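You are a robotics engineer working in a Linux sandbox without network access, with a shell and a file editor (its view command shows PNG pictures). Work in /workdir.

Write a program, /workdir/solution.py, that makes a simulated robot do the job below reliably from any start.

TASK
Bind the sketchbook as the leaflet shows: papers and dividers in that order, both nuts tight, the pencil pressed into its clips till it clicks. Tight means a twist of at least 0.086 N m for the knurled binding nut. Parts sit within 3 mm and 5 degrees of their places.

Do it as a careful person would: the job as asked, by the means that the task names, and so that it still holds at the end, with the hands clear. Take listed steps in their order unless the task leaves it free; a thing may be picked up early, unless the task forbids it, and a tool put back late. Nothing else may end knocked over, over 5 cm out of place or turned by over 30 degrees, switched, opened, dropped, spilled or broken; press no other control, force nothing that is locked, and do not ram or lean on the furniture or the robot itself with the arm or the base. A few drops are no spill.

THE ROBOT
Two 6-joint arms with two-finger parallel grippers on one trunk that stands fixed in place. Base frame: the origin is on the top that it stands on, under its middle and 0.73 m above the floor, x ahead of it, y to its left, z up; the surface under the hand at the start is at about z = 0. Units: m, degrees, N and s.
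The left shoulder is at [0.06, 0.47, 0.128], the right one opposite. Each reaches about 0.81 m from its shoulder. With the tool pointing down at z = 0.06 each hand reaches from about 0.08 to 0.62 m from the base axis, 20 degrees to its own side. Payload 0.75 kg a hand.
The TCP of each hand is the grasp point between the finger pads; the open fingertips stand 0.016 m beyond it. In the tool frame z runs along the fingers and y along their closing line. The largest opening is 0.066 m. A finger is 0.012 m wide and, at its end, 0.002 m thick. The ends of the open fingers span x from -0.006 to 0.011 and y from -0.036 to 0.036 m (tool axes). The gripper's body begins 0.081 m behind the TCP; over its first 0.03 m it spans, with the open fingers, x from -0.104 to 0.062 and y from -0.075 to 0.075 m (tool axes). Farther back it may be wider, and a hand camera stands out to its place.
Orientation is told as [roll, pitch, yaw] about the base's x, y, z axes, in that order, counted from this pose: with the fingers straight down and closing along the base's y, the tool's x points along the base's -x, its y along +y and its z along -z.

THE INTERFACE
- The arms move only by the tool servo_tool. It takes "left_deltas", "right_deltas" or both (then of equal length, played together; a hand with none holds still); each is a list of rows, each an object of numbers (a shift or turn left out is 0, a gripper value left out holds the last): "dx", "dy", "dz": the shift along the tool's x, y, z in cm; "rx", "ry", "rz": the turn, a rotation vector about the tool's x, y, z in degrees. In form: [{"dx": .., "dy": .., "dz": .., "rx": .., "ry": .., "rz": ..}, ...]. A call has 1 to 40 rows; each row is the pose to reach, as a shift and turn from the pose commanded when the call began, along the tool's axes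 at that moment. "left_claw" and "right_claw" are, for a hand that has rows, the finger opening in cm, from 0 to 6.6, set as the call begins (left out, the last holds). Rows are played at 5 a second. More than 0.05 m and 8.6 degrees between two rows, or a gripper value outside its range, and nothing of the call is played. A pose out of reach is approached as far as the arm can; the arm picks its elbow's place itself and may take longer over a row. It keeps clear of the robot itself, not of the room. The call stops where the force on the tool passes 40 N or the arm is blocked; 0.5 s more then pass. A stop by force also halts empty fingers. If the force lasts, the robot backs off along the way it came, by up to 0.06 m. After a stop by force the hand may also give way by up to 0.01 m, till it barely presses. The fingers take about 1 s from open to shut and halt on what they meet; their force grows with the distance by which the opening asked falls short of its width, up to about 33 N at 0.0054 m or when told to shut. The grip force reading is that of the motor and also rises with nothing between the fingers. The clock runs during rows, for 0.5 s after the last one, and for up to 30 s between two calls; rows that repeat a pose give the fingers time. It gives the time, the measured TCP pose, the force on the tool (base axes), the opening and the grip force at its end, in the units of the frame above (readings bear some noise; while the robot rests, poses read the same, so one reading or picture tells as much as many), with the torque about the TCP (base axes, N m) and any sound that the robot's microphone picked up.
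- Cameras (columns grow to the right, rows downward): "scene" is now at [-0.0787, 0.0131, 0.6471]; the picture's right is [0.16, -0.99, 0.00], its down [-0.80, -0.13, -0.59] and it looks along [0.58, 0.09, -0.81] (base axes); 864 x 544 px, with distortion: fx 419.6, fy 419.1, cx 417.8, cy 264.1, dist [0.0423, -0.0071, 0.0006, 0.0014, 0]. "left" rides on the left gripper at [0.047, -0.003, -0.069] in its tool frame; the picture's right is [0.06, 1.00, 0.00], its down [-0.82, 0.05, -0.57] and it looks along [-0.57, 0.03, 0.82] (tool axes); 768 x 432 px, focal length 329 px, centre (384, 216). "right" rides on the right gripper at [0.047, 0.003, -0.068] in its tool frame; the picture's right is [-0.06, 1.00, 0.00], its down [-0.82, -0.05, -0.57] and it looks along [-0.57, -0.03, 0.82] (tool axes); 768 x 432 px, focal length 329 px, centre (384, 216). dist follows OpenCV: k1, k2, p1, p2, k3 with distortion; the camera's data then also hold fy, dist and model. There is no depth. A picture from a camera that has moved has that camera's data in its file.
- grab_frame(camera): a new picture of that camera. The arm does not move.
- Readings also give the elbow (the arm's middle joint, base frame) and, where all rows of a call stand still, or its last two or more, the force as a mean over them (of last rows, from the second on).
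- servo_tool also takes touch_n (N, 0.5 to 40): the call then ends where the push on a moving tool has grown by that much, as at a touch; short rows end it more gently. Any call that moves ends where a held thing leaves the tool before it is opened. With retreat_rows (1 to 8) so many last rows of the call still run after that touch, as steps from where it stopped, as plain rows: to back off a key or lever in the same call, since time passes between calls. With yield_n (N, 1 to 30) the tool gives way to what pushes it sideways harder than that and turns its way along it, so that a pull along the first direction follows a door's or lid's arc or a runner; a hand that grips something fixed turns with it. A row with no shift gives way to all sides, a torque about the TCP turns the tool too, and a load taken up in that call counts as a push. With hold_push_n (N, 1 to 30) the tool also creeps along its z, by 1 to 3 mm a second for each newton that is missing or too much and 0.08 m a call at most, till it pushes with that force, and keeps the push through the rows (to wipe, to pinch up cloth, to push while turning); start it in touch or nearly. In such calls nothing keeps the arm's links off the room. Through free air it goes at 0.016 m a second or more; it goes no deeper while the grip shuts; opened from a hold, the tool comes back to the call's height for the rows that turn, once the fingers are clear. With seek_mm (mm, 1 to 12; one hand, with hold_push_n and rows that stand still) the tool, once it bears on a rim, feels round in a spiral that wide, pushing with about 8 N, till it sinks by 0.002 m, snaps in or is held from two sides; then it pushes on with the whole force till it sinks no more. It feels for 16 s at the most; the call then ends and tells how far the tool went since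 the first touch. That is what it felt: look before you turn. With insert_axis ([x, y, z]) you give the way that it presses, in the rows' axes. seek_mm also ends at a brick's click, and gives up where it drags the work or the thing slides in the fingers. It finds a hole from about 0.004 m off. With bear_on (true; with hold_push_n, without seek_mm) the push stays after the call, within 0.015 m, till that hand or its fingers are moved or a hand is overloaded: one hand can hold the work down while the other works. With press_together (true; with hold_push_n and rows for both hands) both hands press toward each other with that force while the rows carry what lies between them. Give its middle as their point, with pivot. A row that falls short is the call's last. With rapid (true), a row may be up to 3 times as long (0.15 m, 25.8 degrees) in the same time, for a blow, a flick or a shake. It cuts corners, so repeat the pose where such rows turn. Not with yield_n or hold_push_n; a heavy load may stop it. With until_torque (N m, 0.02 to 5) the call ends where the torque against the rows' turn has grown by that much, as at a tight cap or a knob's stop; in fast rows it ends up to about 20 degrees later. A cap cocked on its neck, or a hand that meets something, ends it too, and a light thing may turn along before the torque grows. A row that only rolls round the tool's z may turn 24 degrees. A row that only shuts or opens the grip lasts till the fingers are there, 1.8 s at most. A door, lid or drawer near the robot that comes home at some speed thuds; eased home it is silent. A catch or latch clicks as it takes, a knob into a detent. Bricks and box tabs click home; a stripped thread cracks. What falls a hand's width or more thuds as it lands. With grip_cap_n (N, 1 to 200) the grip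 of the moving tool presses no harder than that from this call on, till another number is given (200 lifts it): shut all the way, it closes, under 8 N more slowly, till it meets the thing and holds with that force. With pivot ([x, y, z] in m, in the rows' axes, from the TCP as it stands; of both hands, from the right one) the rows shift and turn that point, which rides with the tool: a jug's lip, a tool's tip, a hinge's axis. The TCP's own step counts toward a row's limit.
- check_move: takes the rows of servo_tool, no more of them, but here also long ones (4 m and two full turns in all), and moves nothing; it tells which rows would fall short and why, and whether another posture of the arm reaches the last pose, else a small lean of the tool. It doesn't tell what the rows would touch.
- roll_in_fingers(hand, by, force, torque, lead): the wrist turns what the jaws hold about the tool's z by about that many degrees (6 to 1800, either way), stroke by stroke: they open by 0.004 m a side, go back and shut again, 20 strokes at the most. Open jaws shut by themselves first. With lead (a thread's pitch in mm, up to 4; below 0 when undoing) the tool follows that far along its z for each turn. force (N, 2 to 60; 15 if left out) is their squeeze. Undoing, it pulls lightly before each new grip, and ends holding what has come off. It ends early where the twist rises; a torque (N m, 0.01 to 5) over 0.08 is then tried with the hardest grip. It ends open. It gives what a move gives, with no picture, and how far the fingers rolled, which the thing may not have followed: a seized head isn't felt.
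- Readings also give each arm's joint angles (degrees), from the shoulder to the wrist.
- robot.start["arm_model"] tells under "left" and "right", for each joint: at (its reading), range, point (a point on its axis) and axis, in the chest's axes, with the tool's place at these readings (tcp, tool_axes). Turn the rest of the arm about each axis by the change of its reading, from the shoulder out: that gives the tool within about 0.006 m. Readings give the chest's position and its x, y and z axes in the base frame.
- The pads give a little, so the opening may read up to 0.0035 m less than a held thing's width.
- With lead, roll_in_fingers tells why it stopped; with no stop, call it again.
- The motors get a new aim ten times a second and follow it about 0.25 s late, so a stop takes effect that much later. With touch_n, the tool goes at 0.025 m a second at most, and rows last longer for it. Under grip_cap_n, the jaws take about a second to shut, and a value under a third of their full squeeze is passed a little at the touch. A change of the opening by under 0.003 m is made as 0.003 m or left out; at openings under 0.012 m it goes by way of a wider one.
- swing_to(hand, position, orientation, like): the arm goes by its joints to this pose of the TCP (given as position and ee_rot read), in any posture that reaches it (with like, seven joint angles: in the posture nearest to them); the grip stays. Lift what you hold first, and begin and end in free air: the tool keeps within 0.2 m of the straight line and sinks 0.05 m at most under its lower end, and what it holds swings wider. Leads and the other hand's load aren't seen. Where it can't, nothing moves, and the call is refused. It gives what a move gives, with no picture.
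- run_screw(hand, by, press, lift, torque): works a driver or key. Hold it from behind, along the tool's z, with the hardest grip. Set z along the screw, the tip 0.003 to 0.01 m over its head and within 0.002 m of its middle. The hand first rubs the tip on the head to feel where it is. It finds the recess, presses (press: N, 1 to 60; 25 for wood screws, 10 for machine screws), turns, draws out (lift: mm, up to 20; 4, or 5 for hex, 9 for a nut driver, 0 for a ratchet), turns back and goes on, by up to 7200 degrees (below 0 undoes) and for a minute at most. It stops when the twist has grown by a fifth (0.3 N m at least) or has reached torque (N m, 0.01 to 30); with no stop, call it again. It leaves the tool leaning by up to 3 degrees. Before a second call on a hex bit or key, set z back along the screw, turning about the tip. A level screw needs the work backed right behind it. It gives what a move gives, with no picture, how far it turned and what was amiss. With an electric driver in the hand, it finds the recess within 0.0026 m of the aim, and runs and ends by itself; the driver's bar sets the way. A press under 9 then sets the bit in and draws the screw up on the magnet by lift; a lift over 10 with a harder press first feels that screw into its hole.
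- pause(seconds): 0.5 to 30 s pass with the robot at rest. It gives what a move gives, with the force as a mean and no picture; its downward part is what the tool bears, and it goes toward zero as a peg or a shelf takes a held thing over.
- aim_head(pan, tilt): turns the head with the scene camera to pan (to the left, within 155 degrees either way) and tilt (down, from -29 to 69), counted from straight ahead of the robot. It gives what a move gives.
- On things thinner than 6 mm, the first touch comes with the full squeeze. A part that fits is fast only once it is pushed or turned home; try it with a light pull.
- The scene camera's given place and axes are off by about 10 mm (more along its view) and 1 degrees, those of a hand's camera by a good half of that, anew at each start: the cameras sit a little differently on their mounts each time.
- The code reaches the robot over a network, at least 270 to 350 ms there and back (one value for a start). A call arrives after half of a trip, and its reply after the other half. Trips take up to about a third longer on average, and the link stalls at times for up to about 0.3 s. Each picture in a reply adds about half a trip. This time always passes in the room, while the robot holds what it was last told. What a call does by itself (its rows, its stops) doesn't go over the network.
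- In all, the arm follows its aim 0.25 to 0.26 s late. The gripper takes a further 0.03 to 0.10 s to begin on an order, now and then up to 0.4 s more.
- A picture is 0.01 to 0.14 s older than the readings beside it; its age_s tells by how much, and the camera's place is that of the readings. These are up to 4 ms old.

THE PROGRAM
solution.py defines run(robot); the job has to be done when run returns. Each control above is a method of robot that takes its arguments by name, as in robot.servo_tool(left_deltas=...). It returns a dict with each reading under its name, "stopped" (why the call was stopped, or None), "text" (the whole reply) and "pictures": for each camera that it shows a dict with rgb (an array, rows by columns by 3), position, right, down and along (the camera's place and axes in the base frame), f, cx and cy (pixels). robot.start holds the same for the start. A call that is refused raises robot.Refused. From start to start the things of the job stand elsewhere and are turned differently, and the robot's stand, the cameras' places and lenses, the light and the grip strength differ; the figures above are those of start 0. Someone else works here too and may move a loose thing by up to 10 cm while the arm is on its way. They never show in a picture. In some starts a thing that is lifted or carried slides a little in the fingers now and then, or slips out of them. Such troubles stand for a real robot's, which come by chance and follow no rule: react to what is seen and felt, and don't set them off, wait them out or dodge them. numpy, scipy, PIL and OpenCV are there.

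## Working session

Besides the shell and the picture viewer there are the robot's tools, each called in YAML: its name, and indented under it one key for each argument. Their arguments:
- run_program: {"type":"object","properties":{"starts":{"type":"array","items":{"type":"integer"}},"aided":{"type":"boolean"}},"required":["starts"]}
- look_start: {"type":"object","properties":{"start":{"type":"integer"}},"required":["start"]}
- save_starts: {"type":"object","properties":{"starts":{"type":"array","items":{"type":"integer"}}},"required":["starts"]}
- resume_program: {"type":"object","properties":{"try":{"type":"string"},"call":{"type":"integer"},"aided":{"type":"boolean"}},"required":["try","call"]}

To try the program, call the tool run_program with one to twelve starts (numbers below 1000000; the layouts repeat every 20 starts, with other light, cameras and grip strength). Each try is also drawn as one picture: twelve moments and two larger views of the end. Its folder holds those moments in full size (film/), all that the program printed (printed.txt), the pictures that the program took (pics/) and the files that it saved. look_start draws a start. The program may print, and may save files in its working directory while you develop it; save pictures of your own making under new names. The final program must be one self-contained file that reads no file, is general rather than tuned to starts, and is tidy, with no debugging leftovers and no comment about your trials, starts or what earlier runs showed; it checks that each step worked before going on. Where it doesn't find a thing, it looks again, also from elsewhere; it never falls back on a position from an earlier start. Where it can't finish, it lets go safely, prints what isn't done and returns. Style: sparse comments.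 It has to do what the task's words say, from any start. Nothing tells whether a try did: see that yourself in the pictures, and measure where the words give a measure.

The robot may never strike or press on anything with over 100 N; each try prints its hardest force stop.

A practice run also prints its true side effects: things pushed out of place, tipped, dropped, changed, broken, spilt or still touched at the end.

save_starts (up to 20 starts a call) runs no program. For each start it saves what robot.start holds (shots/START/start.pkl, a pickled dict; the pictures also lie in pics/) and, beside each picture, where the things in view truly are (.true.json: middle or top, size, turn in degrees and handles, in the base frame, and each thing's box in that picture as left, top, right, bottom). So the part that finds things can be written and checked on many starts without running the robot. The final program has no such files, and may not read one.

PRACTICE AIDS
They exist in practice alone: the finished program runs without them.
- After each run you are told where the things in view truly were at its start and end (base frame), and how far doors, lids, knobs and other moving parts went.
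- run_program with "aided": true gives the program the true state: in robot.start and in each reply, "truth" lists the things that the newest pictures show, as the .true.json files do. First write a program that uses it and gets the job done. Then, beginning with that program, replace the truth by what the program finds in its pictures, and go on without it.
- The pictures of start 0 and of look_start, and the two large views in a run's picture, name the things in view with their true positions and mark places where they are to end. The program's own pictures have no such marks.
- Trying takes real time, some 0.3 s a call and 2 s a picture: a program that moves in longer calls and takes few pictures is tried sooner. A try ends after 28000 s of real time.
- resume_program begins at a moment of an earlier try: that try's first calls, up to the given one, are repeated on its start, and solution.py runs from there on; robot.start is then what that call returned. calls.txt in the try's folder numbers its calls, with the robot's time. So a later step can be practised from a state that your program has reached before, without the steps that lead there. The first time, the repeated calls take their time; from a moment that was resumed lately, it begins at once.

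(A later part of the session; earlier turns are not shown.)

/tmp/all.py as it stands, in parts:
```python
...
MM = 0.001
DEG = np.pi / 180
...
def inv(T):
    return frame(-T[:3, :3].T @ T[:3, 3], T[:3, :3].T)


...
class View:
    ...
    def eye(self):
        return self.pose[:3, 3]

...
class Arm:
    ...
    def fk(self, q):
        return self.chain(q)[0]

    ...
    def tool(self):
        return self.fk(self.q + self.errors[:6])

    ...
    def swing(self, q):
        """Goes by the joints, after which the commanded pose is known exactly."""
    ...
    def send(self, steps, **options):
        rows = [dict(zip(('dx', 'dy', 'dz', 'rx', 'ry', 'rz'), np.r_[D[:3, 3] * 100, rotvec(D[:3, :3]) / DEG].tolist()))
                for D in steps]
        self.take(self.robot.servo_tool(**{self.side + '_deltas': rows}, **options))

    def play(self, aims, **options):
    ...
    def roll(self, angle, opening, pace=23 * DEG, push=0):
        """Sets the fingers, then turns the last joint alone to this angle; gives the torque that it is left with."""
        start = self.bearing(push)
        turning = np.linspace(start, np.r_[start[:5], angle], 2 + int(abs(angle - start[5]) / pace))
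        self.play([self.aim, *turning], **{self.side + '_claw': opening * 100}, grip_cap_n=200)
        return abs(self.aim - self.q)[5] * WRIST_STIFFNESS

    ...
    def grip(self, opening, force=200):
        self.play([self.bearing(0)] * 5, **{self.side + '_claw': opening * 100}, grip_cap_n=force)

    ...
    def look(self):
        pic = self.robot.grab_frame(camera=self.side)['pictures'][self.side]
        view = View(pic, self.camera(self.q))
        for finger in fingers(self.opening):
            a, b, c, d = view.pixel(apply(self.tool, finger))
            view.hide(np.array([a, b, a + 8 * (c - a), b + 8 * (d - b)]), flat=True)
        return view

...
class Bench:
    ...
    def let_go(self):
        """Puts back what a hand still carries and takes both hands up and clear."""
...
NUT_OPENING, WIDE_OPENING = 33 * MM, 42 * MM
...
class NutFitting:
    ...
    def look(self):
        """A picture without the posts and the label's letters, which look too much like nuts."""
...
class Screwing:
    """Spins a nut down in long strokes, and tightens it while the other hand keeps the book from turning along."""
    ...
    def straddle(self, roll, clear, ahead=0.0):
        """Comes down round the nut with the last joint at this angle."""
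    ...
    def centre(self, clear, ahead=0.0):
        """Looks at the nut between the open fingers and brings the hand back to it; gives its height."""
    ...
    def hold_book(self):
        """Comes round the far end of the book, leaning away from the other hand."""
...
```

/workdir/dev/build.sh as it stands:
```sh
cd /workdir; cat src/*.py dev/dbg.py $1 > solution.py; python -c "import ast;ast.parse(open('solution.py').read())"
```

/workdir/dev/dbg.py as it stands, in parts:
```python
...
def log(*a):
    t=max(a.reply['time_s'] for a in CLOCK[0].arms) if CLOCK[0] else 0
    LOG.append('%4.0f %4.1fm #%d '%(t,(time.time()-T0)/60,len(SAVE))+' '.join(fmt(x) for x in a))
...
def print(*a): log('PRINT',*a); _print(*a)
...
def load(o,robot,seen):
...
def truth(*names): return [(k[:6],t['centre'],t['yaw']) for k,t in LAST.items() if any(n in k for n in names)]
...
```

```bash
cd /workdir; sh dev/build.sh; grep -v "nut on" runs/045_start59/log.txt | cut -c1-230 | head -150
```

```text
1152  0.2m #1 book 0.71 0.84 [-1.67 6.47 -0.25 0.06 -0.14 1.26] [-0.06 -0.02 0.20 1.85 -2.62 1.46]
1166  0.4m #1   holder [0.74 0.65 0.51 -0.09 -0.13 0.13]
1186  0.6m #2 nut 101.0 z 0.047 book -94.0
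1189  0.6m #2 back q5 59.7 lag -0.128 tq [0.33 0.00 -0.06] open 41.50 F 0.10 [239.0 -27.6 57.4] 
1191  0.9m #3     off [1.74 3.22 2.05]
1198  2.3m #3 STROKE 54 3 2 0 10 q5 166.4 lag 0.105 tq [-0.22 0.08 0.15] open 19.60 F 28.30 [241.2 -26.3 59.0] nut -6.0 z 0.046 book -94.0
1201  3.2m #3 back q5 83.4 lag -0.073 tq [0.05 -0.12 0.00] open 41.50 F 0.10 [240.9 -26.1 59.1] 
1201  3.3m #4     off [1.94 1.18 0.43]
1206  4.6m #4 STROKE 30 3 2 0 10 q5 142.1 lag 0.155 tq [0.24 -0.15 0.16] open 19.80 F 28.50 [241.8 -26.7 60.3] nut -65.0 z 0.046 book -94.0
1209  5.3m #4 back q5 83.6 lag -0.103 tq [0.27 -0.23 0.02] open 41.80 F 0.10 [241.7 -27.5 60.0] 
1209  5.4m #5     off [1.05 2.44 -0.48]
1214  6.6m #5 STROKE 30 3 2 0 10 q5 141.8 lag 0.211 tq [-0.32 0.01 0.25] open 19.50 F 27.50 [241.8 -26.3 60.3] nut -117.0 z 0.046 book -94.0
1218  7.4m #5 back q5 83.7 lag -0.123 tq [-0.29 0.19 -0.03] open 41.50 F 0.10 [241.8 -25.9 60.6] 
1218  7.5m #6     off [0.84 1.16 -1.09]
1222  8.4m #6 gripped q5 83.4 lag 0.001 tq [0.31 -0.20 0.02] open 19.60 F 28.20 [242.5 -25.4 60.0] nut -117.0 z 0.046 book -94.0
1223  8.8m #6  +6 q5 88.7 lag 0.115 tq [0.35 -0.06 0.11] open 19.50 F 28.30 [242.6 -25.7 60.1] nut -118.0 z 0.046 book -94.0
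1225  9.2m #6  +6 q5 94.3 lag 0.197 tq [0.18 -0.07 0.20] open 19.60 F 27.80 [242.6 -25.9 60.2] nut -118.0 z 0.046 book -94.0
1226  9.6m #6  +6 q5 100.1 lag 0.216 tq [0.09 -0.13 0.28] open 19.60 F 27.60 [242.5 -26.5 60.1] nut -122.0 z 0.046 book -94.0
1228 10.0m #6  +6 q5 106.2 lag 0.200 tq [0.37 -0.13 0.21] open 19.60 F 27.60 [242.4 -26.7 60.1] nut -128.0 z 0.047 book -94.0
1229 10.4m #6  +6 q5 112.3 lag 0.185 tq [0.33 -0.16 0.25] open 19.60 F 27.90 [242.4 -26.8 60.1] nut -133.0 z 0.047 book -94.0
1231 10.9m #6  +6 q5 118.2 lag 0.202 tq [0.31 -0.23 0.25] open 19.60 F 28.10 [242.5 -26.8 59.9] nut -139.0 z 0.046 book -94.0
1232 11.4m #6  +6 q5 124.2 lag 0.211 tq [0.08 -0.02 0.28] open 19.60 F 27.60 [242.4 -26.9 59.9] nut -144.0 z 0.046 book -94.0
1234 11.8m #6  +6 q5 130.1 lag 0.231 tq [0.40 -0.28 0.25] open 19.60 F 28.10 [242.2 -26.9 59.9] nut -149.0 z 0.046 book -94.0
1236 12.4m #6  +6 q5 136.5 lag 0.162 tq [-0.27 0.16 0.20] open 19.60 F 28.40 [242.0 -26.2 59.6] nut -151.0 z 0.046 book -94.0
1237 12.9m #6  +6 q5 142.4 lag 0.169 tq [0.28 -0.19 0.17] open 19.60 F 27.80 [241.6 -26.1 59.6] nut -152.0 z 0.046 book -94.0
1239 13.4m #6  +6 q5 148.7 lag 0.126 tq [0.32 -0.26 0.12] open 19.60 F 28.00 [241.5 -26.2 59.8] nut -152.0 z 0.046 book -94.0
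1240 14.0m #6  +6 q5 154.4 lag 0.178 tq [0.30 -0.25 0.20] open 19.60 F 28.00 [241.4 -26.3 60.0] nut -153.0 z 0.046 book -94.0
1244 14.8m #6 back q5 98.5 lag -0.096 tq [0.28 -0.15 -0.01] open 41.50 F 0.10 [241.9 -26.3 60.3] 
1244 15.0m #7     off [0.99 -0.17 -0.78]
1246 15.5m #7 gripped q5 98.4 lag 0.019 tq [0.14 0.06 -0.05] open 19.60 F 28.00 [241.8 -25.6 60.5] nut -153.0 z 0.046 book -94.0
1248 15.8m #7  +1 q5 98.7 lag 0.140 tq [0.41 -0.20 0.19] open 19.60 F 28.90 [241.7 -25.6 60.6] 
1249 16.1m #7  +1 q5 99.8 lag 0.125 tq [0.37 -0.23 0.18] open 19.60 F 27.60 [241.6 -25.8 60.8] 
1250 16.4m #7  +1 q5 100.7 lag 0.145 tq [0.35 -0.23 0.15] open 19.60 F 28.00 [241.5 -25.9 60.8] nut -153.0 z 0.047 book -94.0
1251 16.8m #7  +1 q5 101.9 lag 0.113 tq [-0.24 0.13 0.07] open 19.50 F 28.10 [241.5 -26.1 61.5] 
1252 17.1m #7  +1 q5 102.9 lag 0.105 tq [0.28 -0.20 0.12] open 19.50 F 27.90 [241.9 -25.9 61.4] 
1253 17.4m #7  +1 q5 103.9 lag 0.107 tq [0.28 -0.23 0.16] open 19.60 F 28.50 [241.9 -26.0 61.4] nut -154.0 z 0.047 book -94.0
1255 17.6m #7  +1 q5 104.7 lag 0.145 tq [0.29 -0.21 0.15] open 19.60 F 28.40 [241.9 -26.0 61.5] 
1256 17.9m #7  +1 q5 105.8 lag 0.129 tq [0.30 -0.21 0.14] open 19.60 F 28.30 [241.9 -26.0 61.5] 
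1257 18.2m #7  +1 q5 106.7 lag 0.148 tq [0.26 -0.18 0.15] open 19.60 F 27.10 [241.9 -26.0 61.5] nut -154.0 z 0.047 book -94.0
1258 18.6m #7  +1 q5 107.6 lag 0.155 tq [0.32 -0.21 0.16] open 19.60 F 28.10 [241.9 -26.1 61.6] 
1261 19.2m #7 paused q5 107.8 lag 0.132 tq [0.21 -0.19 0.12] open 19.50 F 27.90 [241.9 -26.1 61.6] nut -155.0 z 0.047 book -94.0
1262 19.5m #7  -1 q5 107.4 lag 0.012 tq [-0.17 -0.04 0.07] open 19.50 F 28.00 [242.3 -26.0 60.9] 
1264 19.8m #7  -1 q5 107.3 lag -0.142 tq [-0.19 0.18 -0.19] open 19.50 F 28.10 [242.4 -26.0 60.8] 
1264 20.1m #7  -1 q5 106.3 lag -0.143 tq [0.20 -0.19 -0.17] open 19.50 F 27.90 [242.4 -26.0 60.8] 
1266 20.5m #7  -1 q5 105.4 lag -0.149 tq [0.17 -0.22 -0.15] open 19.50 F 28.60 [242.4 -26.0 60.9] nut -153.0 z 0.047 book -94.0
1267 20.9m #7  -1 q5 104.3 lag -0.132 tq [0.35 -0.29 -0.20] open 19.60 F 28.20 [242.4 -26.1 60.9] nut -152.0 z 0.047 book -94.0
1269 21.4m #7  -1 q5 103.3 lag -0.130 tq [0.13 -0.24 -0.18] open 19.50 F 27.40 [242.5 -26.2 61.1] nut -151.0 z 0.047 book -94.0
1270 21.9m #7  -1 q5 102.5 lag -0.166 tq [0.16 -0.19 -0.16] open 19.60 F 27.90 [242.5 -26.2 61.1] nut -150.0 z 0.047 book -94.0
1272 22.3m #7  -1 q5 101.4 lag -0.150 tq [0.12 -0.20 -0.19] open 19.50 F 27.90 [242.5 -26.2 61.2] nut -149.0 z 0.047 book -94.0
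1273 22.8m #7  -1 q5 100.3 lag -0.136 tq [0.35 -0.28 -0.18] open 19.60 F 28.40 [242.5 -26.2 61.3] nut -148.0 z 0.047 book -94.0
1275 23.2m #7  -1 q5 99.2 lag -0.124 tq [0.11 -0.22 -0.18] open 19.60 F 28.40 [242.5 -26.2 61.4] nut -147.0 z 0.047 book -94.0
1276 23.7m #7  -5 q5 94.8 lag -0.229 tq [-0.08 -0.01 -0.20] open 19.50 F 28.50 [242.6 -26.1 61.4] nut -143.0 z 0.047 book -94.0
1278 24.1m #7  -5 q5 89.6 lag -0.189 tq [0.19 -0.24 -0.15] open 19.60 F 28.50 [242.5 -26.0 61.4] nut -138.0 z 0.047 book -94.0
1280 24.5m #7  -5 q5 84.4 lag -0.161 tq [0.18 -0.22 -0.13] open 19.60 F 28.00 [242.4 -25.9 61.5] nut -133.0 z 0.047 book -94.0
1282 25.0m #7 back q5 94.6 lag 0.073 tq [0.07 -0.11 0.05] open 41.50 F 0.00 [242.4 -25.9 61.6] 
1282 25.1m #8     off [-0.22 -1.18 -2.08]
1286 26.1m #8 STROKE 18 3 2 0 10 q5 129.6 lag 0.236 tq [0.36 -0.19 0.21] open 19.60 F 28.50 [241.6 -26.8 60.3] nut -149.0 z 0.047 book -94.0
1289 26.6m #8 back q5 95.5 lag -0.087 tq [0.10 -0.13 0.00] open 41.50 F 0.10 [242.4 -26.3 60.3] 
1289 26.7m #9     off [0.83 0.02 -2.86]
1294 28.0m #9 STROKE 18 1 2 0 10 q5 129.9 lag 0.189 tq [-0.12 0.05 0.22] open 19.50 F 28.20 [241.7 -26.1 56.9] nut -174.0 z 0.046 book -94.0
1297 28.8m #9 back q5 95.6 lag -0.110 tq [-0.27 -0.04 -0.06] open 41.80 F 0.80 [245.9 -27.3 56.2] 
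1297 28.9m #10     off [-4.20 -1.03 1.26]
1302 30.2m #10 STROKE 18 1 4 0 10 q5 130.0 lag 0.168 tq [0.33 -0.12 0.16] open 19.60 F 28.20 [241.1 -28.2 58.5] nut -175.0 z 0.047 book -94.0
1304 31.0m #10 back q5 95.7 lag -0.115 tq [0.25 -0.21 -0.03] open 41.50 F 0.10 [241.5 -28.1 58.2] 
1304 31.1m #11     off [2.55 0.20 1.27]
1309 32.4m #11 STROKE 18 3 4 0 10 q5 130.1 lag 0.157 tq [-0.33 0.02 0.21] open 19.50 F 27.60 [242.3 -27.5 57.4] nut -175.0 z 0.046 book -94.0
1312 33.2m #11 back q5 95.7 lag -0.124 tq [-0.25 0.18 -0.08] open 41.70 F 0.30 [245.5 -29.4 56.9] 
1312 33.3m #12     off [-7.50 3.22 2.56]
1317 34.8m #12 STROKE 18 3 0 0 10 q5 130.3 lag 0.120 tq [0.21 -0.01 0.08] open 19.60 F 28.10 [238.4 -25.9 60.2] nut -177.0 z 0.047 book -94.0
1320 35.5m #12 back q5 95.5 lag -0.093 tq [0.05 0.06 -0.04] open 41.50 F 0.00 [238.4 -24.9 60.0] 
1320 35.6m #13     off [2.15 -2.28 -0.52]
1324 36.8m #13 STROKE 18 3 2 0 23 q5 130.1 lag 0.162 tq [-0.31 0.09 0.12] open 19.60 F 27.80 [240.3 -27.4 59.9] nut -178.0 z 0.046 book -94.0
1327 37.5m #13 back q5 95.1 lag -0.024 tq [0.29 -0.15 0.00] open 41.50 F 0.10 [240.4 -26.8 60.1] 
1327 37.6m #14     off [1.30 -0.02 -0.60]
1331 38.7m #14 STROKE 18 3 2 0 4 q5 130.5 lag 0.079 tq [0.33 -0.06 0.10] open 19.50 F 28.10 [240.3 -26.8 60.1] nut -179.0 z 0.046 book -94.0
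wall Tue Dec 29 17:12:09 2026 Tue Dec 29 17:51:23 2026
```

```bash
cd /workdir; cat src/d_arm.py
```

```text
JOINTS = [0, 1, 3, 4, 5, 6]
OPEN = 66 * MM
TIP = 16.5 * MM
ARM_STIFFNESS, WRIST_STIFFNESS = np.array([200, 205, 360]), 10
# One finger in the tool frame, with y counted from its pad: both corners of its tip and a point up each edge.
FINGER = np.array([[8.6, 0.4, 17.4], [-1.2, -0.1, 16.0], [15.6, 18.1, -20.0], [-18.3, 4.7, -30.0]]) * MM


def fingers(opening):
    return [(FINGER + [0, opening / 2, 0]) * [1, side, 1] for side in (1, -1)]


def finger_edges(opening):
    rows = []
    for side, (a, b, c, d) in zip((1, -1), fingers(opening)):
        rows += [line(a, b, EZ, 1.5 * MM), line(a, c, EY * side, 1.5 * MM), line(b, d, -EY * side, 2 * MM)]
    return np.vstack(rows)


class Arm:
    """One arm with its camera. It learns the errors of its joints and makes up for their friction."""

    def __init__(self, robot, side, both):
        self.robot, self.side, self.sign, self.both = robot, side, 1 if side == 'left' else -1, both
        model, chest = robot.start['arm_model'][side], np.array(robot.start['chest position'])
        self.zero = np.radians(model['at'])[JOINTS]
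        self.limits = np.radians(model['range'])[JOINTS]
        self.points = np.array(model['point'])[JOINTS] + chest
        self.axes = unit(np.array(model['axis'])[JOINTS])
        self.home = frame(model['tcp'] + chest, Rotation.from_matrix(np.transpose(model['tool_axes'])).as_matrix())
        self.mount = inv(self.home) @ given_pose(robot.start['pictures'][side])
        self.mount[:3, 3] = np.array([46.8, -2.9 * self.sign, -69]) * MM
        # Six joint offsets, the camera's shift and turn on its mount, and x, y and yaw of a landmark.
        self.errors = np.zeros(15)
        self.doubt = np.diag(np.r_[np.array([1, 0.6, 1, 2.5, 2.5, 2.5]) * DEG, [5 * MM] * 3, [0.6 * DEG] * 3, 0, 0, 0] ** 2)
        self.trim = np.zeros((2, 6))
        self.aim, self.adrift = None, True
        self.source, self.heard = None, ''
        self.base = np.eye(4)
        self.take(robot.start)

    def chain(self, q):
        T, axes, points = self.base, [], []
        for axis, point, angle in zip(self.axes, self.points, q - self.zero):
            axes.append(T[:3, :3] @ axis)
            points.append(apply(T, point))
            R = rot(axis * angle)
            T = T @ frame(point - R @ point, R)
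        return T @ self.home, np.array(axes), np.array(points)

    def fk(self, q):
        return self.chain(q)[0]

    def ik(self, goal, q):
        for _ in range(40):
            T, axes, points = self.chain(q)
            J = np.vstack([np.cross(axes, T[:3, 3] - points).T, axes.T])
            change = np.linalg.solve(J.T @ J + 1e-6 * np.eye(6), J.T @ gap(T, goal))
            q = q + change * min(1, 0.3 / max(np.abs(change).max(), 1e-9))
            if np.abs(change).max() < 1e-5:
                break
        return q

    @property
    def clockwise(self):
        return np.sign(self.axes[5] @ self.home[:3, 2])

    @property
    def tool(self):
        return self.fk(self.q + self.errors[:6])

    def camera(self, q):
        return self.fk(q + self.errors[:6]) @ self.mount @ frame(self.errors[6:9], rot(self.errors[9:12]))

    def solve(self, goal):
        """The joint readings at which the tool is truly at goal, or None."""
        q = self.q + self.errors[:6]
        here, there = (np.arctan2(*(T[:3, 3] - self.points[0])[1::-1]) for T in (self.tool, goal))
        q[0] += wrap(there - here) * self.axes[0, 2]
        q[5] += yaw_of(inv(self.fk(q)) @ goal) * self.clockwise
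        q = self.ik(goal, q)
        missed = norm(gap(self.fk(q), goal))
        q = q - self.errors[:6]
        q[5] = wrap(q[5])
        inside = np.all((q > self.limits[:, 0] + 2 * DEG) & (q < self.limits[:, 1] - 2 * DEG))
        return q if inside and missed < 1e-3 else None

    def take(self, reply):
        self.reply = reply
        R = Rotation.from_euler('xyz', reply[self.side + '_ee_rot'], degrees=True).as_matrix() @ DOWN
        pose = self.base @ frame(reply[self.side + '_position'], R)
        self.q = self.ik(pose, np.radians(reply[self.side + '_joint angles'])[JOINTS])
        self.opening = reply[self.side + '_opening']
        self.heard += str(reply.get('heard', ''))
        if reply.get('heard'): log('HEARD', reply['heard'])  #D

    def slack(self, q):
        """How far each joint's aim must lead it to move it down or up."""
        points = self.chain(q)[2]
        out = norm((points[4] - points[0])[:2])
        return np.array([[-0.15, -0.1 - 4.9 * out, -0.7, -0.15, -0.2, -0.2],
                         [0.15, 0.3 - 1.1 * out, 0.0, 0.15, 0.2, 0.2]]) * DEG + self.trim

    def swing(self, q):
        """Goes by the joints, after which the commanded pose is known exactly."""
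        aim = q + self.slack(q)[0] * [0, 1, 1, 0, 0, 0]
        T = inv(self.base) @ self.fk(aim)
        angles = Rotation.from_matrix(T[:3, :3] @ DOWN).as_euler('xyz', degrees=True)
        self.take(self.robot.swing_to(hand=self.side, position=T[:3, 3].tolist(), orientation=angles.tolist(),
                                      like=np.degrees(np.insert(aim, 2, 0)).tolist()))
        self.aim, self.adrift = aim, False

    def send(self, steps, **options):
        rows = [dict(zip(('dx', 'dy', 'dz', 'rx', 'ry', 'rz'), np.r_[D[:3, 3] * 100, rotvec(D[:3, :3]) / DEG].tolist()))
                for D in steps]
        self.take(self.robot.servo_tool(**{self.side + '_deltas': rows}, **options))

    def play(self, aims, **options):
        path = [self.aim]
        for aim in aims:
            d, turn = gap(self.fk(path[-1]), self.fk(aim)), aim - path[-1]
            n = max(norm(d[:3]) / (45 * MM), norm(d[3:]) / (8 * DEG)) if turn[:5].any() else abs(turn[5]) / (23.5 * DEG)
            path += list(np.linspace(path[-1], aim, int(n) + 2)[1:])
        for i in range(1, len(path), 40):
            base = inv(self.fk(self.aim))
            self.send([base @ self.fk(aim) for aim in path[i:i + 40]], **options)
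            self.aim = path[i:i + 40][-1]
            if self.reply['stopped']:
                for arm in self.both:
                    arm.take(self.reply)
                    arm.aim, arm.adrift = arm.q, True
                log('STOP', self.reply['stopped'])  #D
                raise Trouble(f'the {self.side} arm was stopped: {self.reply["stopped"]}')

    def move(self, *goals, pace=0.035, **options):
        """Goes through these poses in straight lines."""
        q, lead, aims = self.q, self.aim - self.q, []
        for goal in goals:
            end = self.solve(goal)
            if end is None:
                raise Trouble(f'the {self.side} arm cannot reach {np.round(goal[:3, 3], 2)}')
            start, origin = q, self.fk(q + self.errors[:6])[:3, 3]
            n = 1 + int(1.4 * max(norm(goal[:3, 3] - origin) / pace, np.abs(end - start).max() / (8 * DEG)))
            for s in np.sin(np.arange(1, n + 1) / n * np.pi / 2) ** 2:
                seed = start + s * (end - start) + self.errors[:6]
                pose = frame(origin + s * (goal[:3, 3] - origin), self.fk(seed)[:3, :3])
                last, q = q, self.ik(pose, seed) - self.errors[:6]
                lead = np.clip(lead + 25 * (q - last), *self.slack(q))
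                aims.append(q + lead)
        self.play(aims + aims[-1:] * 3, **options)
        edges, late = self.slack(q), q - self.q
        for side in (0, 1):
            sliding = (lead == edges[side]) & (np.abs(q - start) > DEG) & (np.abs(late) < 0.6 * DEG)
            self.trim[side] += 0.3 * late * sliding

    def steps(self, goal, point):
        """Joint changes that take a point of the tool to its place in goal, and how the first three move it.

        The wrist moves in jerks, so it is left alone where it is nearly right.
        """
        q = self.q + self.errors[:6]
        T, axes, points = self.chain(q)
        change = self.ik(goal, q) - q
        change[3:] *= np.abs(change[3:]) > np.array([0.6, 0.7, 0.25]) * DEG
        J = np.cross(axes, apply(T, point) - points).T
        change[:3] = np.linalg.solve(J[:, :3], apply(goal, point) - apply(T, point) - J[:, 3:] @ change[3:])
        return change, J[:, :3]

    def nudge(self, change, rows=2):
        """Pushes the joints that are to move past their friction, and leaves the others where it holds them best."""
        lead, (low, high) = self.aim - self.q, self.slack(self.q)
        push = np.where(change > 0, np.clip(lead, high - 0.05 * DEG, high + 0.3 * DEG),
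                        np.clip(lead, low - 0.3 * DEG, low + 0.05 * DEG))
        lead = np.where(change == 0, (low + high) / 2, push)
        self.play([self.q + lead + change * min(1, (k + 1) / max(1, rows - 2)) for k in range(rows)])

    def line_up(self, goal, point=np.zeros(3), tolerance=0.4 * MM, hover=(3.5 * MM, 10 * MM), tries=14):
        """Holds a point above its place in goal, so that lowering the shoulder alone takes it there."""
        for _ in range(tries):
            change, J = self.steps(goal, point)
            above = -change[1] * J[2, 1]
            change[:3] *= np.abs(change[:3]) * np.linalg.norm(J[:2], axis=0) > tolerance
            change[1] = 0 if hover[0] < above < hover[1] else (np.mean(hover) - above) / J[2, 1]
            if not change.any():
                return True
            self.nudge(change)
        return False

    def sink(self, z, point=np.zeros(3)):
        """Lowers a point of the tool to this height by the shoulder alone."""
        rate = self.steps(self.tool, point)[1][2, 1]
        self.nudge(np.eye(6)[1] * (z - apply(self.tool, point)[2]) / rate, 7)

    def land(self, goal, point=np.zeros(3), tolerance=0.8 * MM, short=MM, above=6 * MM):
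        """Comes straight down to goal from just above it."""
        self.move(shifted(goal, EZ * above), pace=0.01)
        self.line_up(goal, point, tolerance, (above / 2, above + 4 * MM), 8)
        z = apply(goal, point)[2]
        for _ in range(3):
            if apply(self.tool, point)[2] > z + short:
                self.sink(z, point)

    def bearing(self, push):
        """The aim at which the joints stay and the tool presses down with this force."""
        T, axes, points = self.chain(self.q)
        torques = np.cross(axes, T[:3, 3] - points) @ (-EZ * push)
        return self.q + self.slack(self.q).mean(0) + np.r_[torques[:3] / ARM_STIFFNESS, 0, 0, 0]

    def press(self, push):
        self.play(list(np.linspace(self.aim, self.bearing(push), 5)[1:]))

    def wiggle(self):
        """Rocks the wrist round, so that the rim of a hole that sticks on the cone of a post slides down it."""
        round_trip = [np.r_[0, 0, 0, np.cos(t), np.sin(t), 0] * 1.3 * DEG for t in np.arange(9) * np.pi / 4]
        self.play([self.aim + change for change in round_trip] + [self.aim])

    def roll(self, angle, opening, pace=23 * DEG, push=0):
        """Sets the fingers, then turns the last joint alone to this angle; gives the torque that it is left with."""
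        start = self.bearing(push)
        turning = np.linspace(start, np.r_[start[:5], angle], 2 + int(abs(angle - start[5]) / pace))
        self.play([self.aim, *turning], **{self.side + '_claw': opening * 100}, grip_cap_n=200)
        return abs(self.aim - self.q)[5] * WRIST_STIFFNESS

    def miss(self, goal, point=np.zeros(3)):
        T = self.tool
        return np.r_[apply(goal, point) - apply(T, point), gap(T, goal)[3:]]

    def grip(self, opening, force=200):
        self.play([self.bearing(0)] * 5, **{self.side + '_claw': opening * 100}, grip_cap_n=force)

    def seize(self, width, force, what):
        """Shuts the fingers on a thing of this width and notes where it can be put back."""
        source = self.tool
        self.grip(0, force)
        log('  seized', what, self.opening * 1e3, self.reply[self.side + '_grasp_force'])  #D
        check(-3.5 * MM < self.opening - width < 2 * MM, f'the fingers missed the {what}')
        self.source = source

    def release(self, opening):
        self.source = None
        self.grip(min(OPEN, opening))

    def resync(self):
        if self.adrift:
            self.swing(self.q)

    def look(self):
        pic = self.robot.grab_frame(camera=self.side)['pictures'][self.side]
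        view = View(pic, self.camera(self.q))
        for finger in fingers(self.opening):
            a, b, c, d = view.pixel(apply(self.tool, finger))
            view.hide(np.array([a, b, a + 8 * (c - a), b + 8 * (d - b)]), flat=True)
        return view

    def update(self, H, miss, noise, gate=np.inf):
        S = H @ self.doubt @ H.T + noise
        if miss @ np.linalg.solve(S, miss) > gate:
            return False
        gain = self.doubt @ H.T @ np.linalg.inv(S)
        self.errors = self.errors + gain @ miss
        self.doubt = self.doubt - gain @ S @ gain.T
        return True

    def find_fingers(self):
        """Learns where the camera sits on the hand from the outline of the open fingers."""
        pic = self.robot.grab_frame(camera=self.side)['pictures'][self.side]
        view, rows = View(pic, self.mount), finger_edges(OPEN)
        light = cv2.GaussianBlur(view.tone[..., 2], (0, 0), 1.7)
        uv = view.pixel(rows[:, :3])
        normal = unit(view.pixel(rows[:, :3] + 1e-4 * rows[:, 3:6]) - uv)[:, ::-1] * [1, -1]
        normal *= np.sign((normal * (view.pixel(rows[:, :3] + 1e-4 * rows[:, 6:]) - uv)).sum(1))[:, None]
        shifts = np.mgrid[-16:17, -16:17, -20:21:4].reshape(3, -1).T * MM @ self.mount[:3, :3].T
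        uv = view.pixel(rows[:, :3] + shifts[:, None])
        contrast = np.clip(sample(light, uv + 4 * normal) - sample(light, uv - 4 * normal), -0.5, 0.5)
        best = shifts[np.argmax(contrast @ (1 + 2 * rows[:, 8]))]
        rows[:, 2] -= TIP
        found = fit(view, lambda eye: rows, frame(best + EZ * TIP), spread(6, 6, 1, 1), (6, 3, 2.5))
        H = np.hstack([np.zeros((6, 6)), camera_effect(view.pose, found.pose), np.zeros((6, 3))])
        noise = np.linalg.inv(found.info + np.eye(6)) + np.diag(spread(0.3, 0.3, 2, 2) ** 2)
        return found.share > 0.6 and self.update(H, gap(found.pose, frame(EZ * TIP)), noise)

    def learn(self, view, found, height, same):
        """Learns from a thing that lies level at a known height; same if it is the one last seen, unmoved."""
        self.doubt[:6, :6] += np.eye(6) * (0.05 * DEG) ** 2
        if not same:
            self.errors[12:] = [*found.pose[:2, 3], yaw_of(found.pose)]
            self.doubt[12:], self.doubt[:, 12:] = 0, 0
            self.doubt[12:, 12:] = np.diag([0.03, 0.03, 0.2]) ** 2
        _, axes, points = self.chain(self.q + self.errors[:6])
        joints = np.vstack([np.cross(axes, found.pose[:3, 3] - points).T, axes.T])
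        H = np.hstack([joints, camera_effect(view.pose, found.pose), -np.eye(6)[:, [0, 1, 5]]])
        noise = np.linalg.inv(found.info + np.eye(6)) + np.diag(spread(0.3, 0.5, 0.3, 0.15) ** 2)
        if not self.update(H, gap(found.pose, flat([*self.errors[12:14], height], self.errors[14])), noise, 40):
            return same and self.learn(view, found, height, False)
        found.pose = self.camera(self.q) @ inv(view.pose) @ found.pose
        view.pose = self.camera(self.q)
        return True


def camera_effect(camera, thing):
    """How a shift and a turn of the camera move the pose at which it sees a thing."""
    R = camera[:3, :3]
    return np.block([[R, np.cross(R.T, thing[:3, 3] - camera[:3, 3]).T], [np.zeros((3, 3)), R]])
```

```bash
cd /workdir; cat > dev/x11.py <<'EOF'
def resumed(bench):
    WALL[0]=42*60
    s=Screwing(bench,1); arm,holder=s.arm,s.holder; book=bench.book
    mid=arm.limits[5,1]-62*DEG; cw=arm.clockwise
    s.hold_book(); s.straddle(mid,3*MM,2*MM)
    def yaws():
        arm.look(); t=truth('knurl','back'); n=min((x for x in t if x[0].startswith('knurl')),key=lambda x:x[1][1]); b=[x for x in t if x[0].startswith('back')]
        return 'nut %s z %s book %s'%(n[2],n[1][2],b[0][2] if b else '?')
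    def rd(tag,see=False): log(tag,'q5 %.1f lag %.3f'%(arm.q[5]/DEG*cw,(arm.aim-arm.q)[5]*10*cw),'tq',np.array(arm.reply['right_torque']),'open',arm.opening*1e3,'F',arm.reply['right_grasp_force'],arm.tool[:3,3]*1e3,yaws() if see else '')
    def inc(d,still=0,**k):
        a=arm.aim.copy(); a[5]+=cw*d*DEG; arm.play([a]*(1+still),**k)
    def stroke(half,T,pace=6):
        arm.roll(mid-cw*half*DEG,WIDE_OPENING,15*DEG); rd('back')
        if holder.opening>0.06: holder.grip(0,20)
        s.centre(2.5*MM,2*MM); arm.grip(0); rd('gripped')
        start=arm.aim.copy(); rows=list(np.linspace(start,np.r_[start[:5],mid+cw*half*DEG],2+int(2*half/pace))[1:])
        base=inv(arm.fk(start)); arm.send([base@arm.fk(a) for a in rows],until_torque=T)
        arm.aim=rows[-1]; st=arm.reply['stopped']
        rd('STROKE %s T %s -> %s'%(half,T,st),True)
        if st:
            log(arm.reply['text'][:500].replace('\n',' | '))
            arm.send([np.eye(4)]*3,right_claw=4.2); rd('opened')
            arm.swing(arm.q); rd('swung')
        return st
    try:
        log(yaws())
        for d,n in ((10,3),(1,0),(1,0),(6,0),(-10,3),(-1,0),(-6,0)): inc(d,n); rd('free %s %s'%(d,n))
        T=0.05
        for k in range(14):
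            if stroke(54 if k==0 else 30,T): T=round(T+0.03,3)
    except Trouble as t: log('TROUBLE',t)
    bench.let_go()
EOF
python dev/res.py 044_start59 "XXXX" dev/x11.py 2>&1 | tail -3; cat dev/res.py
```

```text
    run=glob.glob('/workdir/runs/'+sys.argv[1]+'*')[0]; m=pickle.load(open(run+'/marks.pkl','rb'))[sys.argv[2]]
                                                          ~~~~~~~~~~~~~~~~~~~~~~~~~~~~~~~~~~~~~~~~^^^^^^^^^^^^^
KeyError: 'XXXX'
import pickle,sys,glob,base64,os
run=glob.glob('/workdir/runs/'+sys.argv[1]+'*')[0]; m=pickle.load(open(run+'/marks.pkl','rb'))[sys.argv[2]]
os.system('sh /workdir/dev/build.sh '+sys.argv[3])
open('/workdir/solution.py','a').write('\nRESUME=%r\n'%base64.b64encode(pickle.dumps(m)))
print(os.path.basename(run),'call',m['call'])
```

```bash
cd /workdir; python - <<'EOF'
import pickle
m=pickle.load(open('runs/044_start59/marks.pkl','rb'))
for k,v in m.items(): print(repr(k),v['call'])
EOF
```

```text
'laying out the back cover' 43
'stacking the white block' 66
'stacking the red divider' 90
'stacking the brown block' 122
'stacking the yellow divider' 150
'stacking the black block' 187
'stacking the front cover' 213
'stacking the spine strip' 236
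'fitting the left nut' 291
'fitting the right nut' 377
'running the left nut down' 419
'running the right nut down' 461
'tightening the left nut' 519
'tightening the right nut' 650
'clipping the pencil in' 693
```

```bash
cd /workdir; python dev/res.py 044_start59 "tightening the left nut" dev/x11.py
```

```text
044_start59 call 519
```

resume_program:
  try: "044_start59"
  call: 519
  aided: true

```text
start 59: the program did not end by itself; ended at 1354 s after 116 calls; force stops 0; side effects: book black is still touched; book brown is still touched; book yellow is still touched; picture: runs/046_start59/film.png
truly, at the start (base frame, m): back cover middle [0.259, -0.005, 0.025], turned -45.0 degrees; white paper block middle [0.303, 0.284, 0.03], turned -87.0 degrees; red divider card middle [0.284, -0.288, 0.027], turned -86.0 degrees; brown paper block middle [0.39, 0.289, 0.03], turned -87.0 degrees; yellow divider card middle [0.197, -0.294, 0.027], turned -86.0 degrees; black paper block middle [0.216, 0.279, 0.03], turned -87.0 degrees; front cover middle [0.371, -0.283, 0.033], turned -86.0 degrees; walnut spine strip middle [0.276, -0.164, 0.028], turned 4.0 degrees; knurled binding nut middle [0.105, 0.128, 0.007], turned -121.0 degrees; knurled binding nut middle [0.44, 0.133, 0.009], turned -151.0 degrees; orange pocket pencil middle [0.371, 0.163, 0.029], turned 3.0 degrees; leaflet middle [0.569, -0.01, 0.133], turned -90.0 degrees; paper parts board middle [0.311, 0.254, 0.016], turned -87.0 degrees; cover parts board middle [0.288, -0.259, 0.016], turned -86.0 degrees
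truly, at the end (base frame, m): back cover middle [0.227, 0.042, 0.025], turned -94.0 degrees; white paper block middle [0.228, 0.041, 0.008], turned -93.0 degrees; red divider card middle [0.227, 0.038, 0.013], turned -94.0 degrees; brown paper block middle [0.228, 0.042, 0.018], turned -94.0 degrees; yellow divider card middle [0.227, 0.038, 0.023], turned -94.0 degrees; black paper block middle [0.228, 0.042, 0.028], turned -94.0 degrees; front cover middle [0.228, 0.042, 0.038], turned -94.0 degrees; walnut spine strip middle [0.247, 0.041, 0.038], turned 86.0 degrees; knurled binding nut middle [0.251, 0.095, 0.046], turned 173.0 degrees; knurled binding nut middle [0.243, -0.014, 0.046], turned -171.0 degrees; orange pocket pencil middle [0.368, 0.17, 0.029], turned 4.0 degrees; paper parts board middle [0.307, 0.26, 0.016], turned -86.0 degrees; cover parts board middle [0.288, -0.259, 0.016], turned -86.0 degrees; leaflet middle [0.571, -0.012, 0.133], turned -91.0 degrees
Traceback (most recent call last):
  File "solution.py", line 1976, in run
    resumed(job)
    ~~~~~~~^^^^^
  File "solution.py", line 2012, in resumed
    if stroke(54 if k==0 else 30,T): T=round(T+0.03,3)
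       ~~~~~~^^^^^^^^^^^^^^^^^^^^^^
  File "solution.py", line 1997, in stroke
    s.centre(2.5*MM,2*MM); arm.grip(0); rd('gripped')
    ~~~~~~~~^^^^^^^^^^^^^
  File "solution.py", line 1656, in centre
    arm.move(goal, pace=0.005)
    ~~~~~~~~^^^^^^^^^^^^^^^^^^
  File "solution.py", line 813, in move
    self.play(aims + aims[-1:] * 3, **options)
    ~~~~~~~~~^^^^^^^^^^^^^^^^^^^^^^^^^^^^^^^^^
  File "solution.py", line 1927, in play
    try: return _play(self,aims,**k)
                ~~~~~^^^^^^^^^^^^^^^
  File "solution.py", line 789, in play
    self.send([base @ self.fk(aim) for aim in path[i:i + 40]], **options)
    ~~~~~~~~~^^^^^^^^^^^^^^^^^^^^^^^^^^^^^^^^^^^^^^^^^^^^^^^^^^^^^^^^^^^^
  File "solution.py", line 779, in send
    self.take(self.robot.servo_tool(**{self.side + '_deltas': rows}, **options))
              ~~~~~~~~~~~~~~~~~~~~~^^^^^^^^^^^^^^^^^^^^^^^^^^^^^^^^^^^^^^^^^^^^
  File "solution.py", line 1937, in call
    if time.time()-T0>WALL[0]: raise KeyboardInterrupt('wall')
                               ^^^^^^^^^^^^^^^^^^^^^^^^^^^^^^^
KeyboardInterrupt: wall
```

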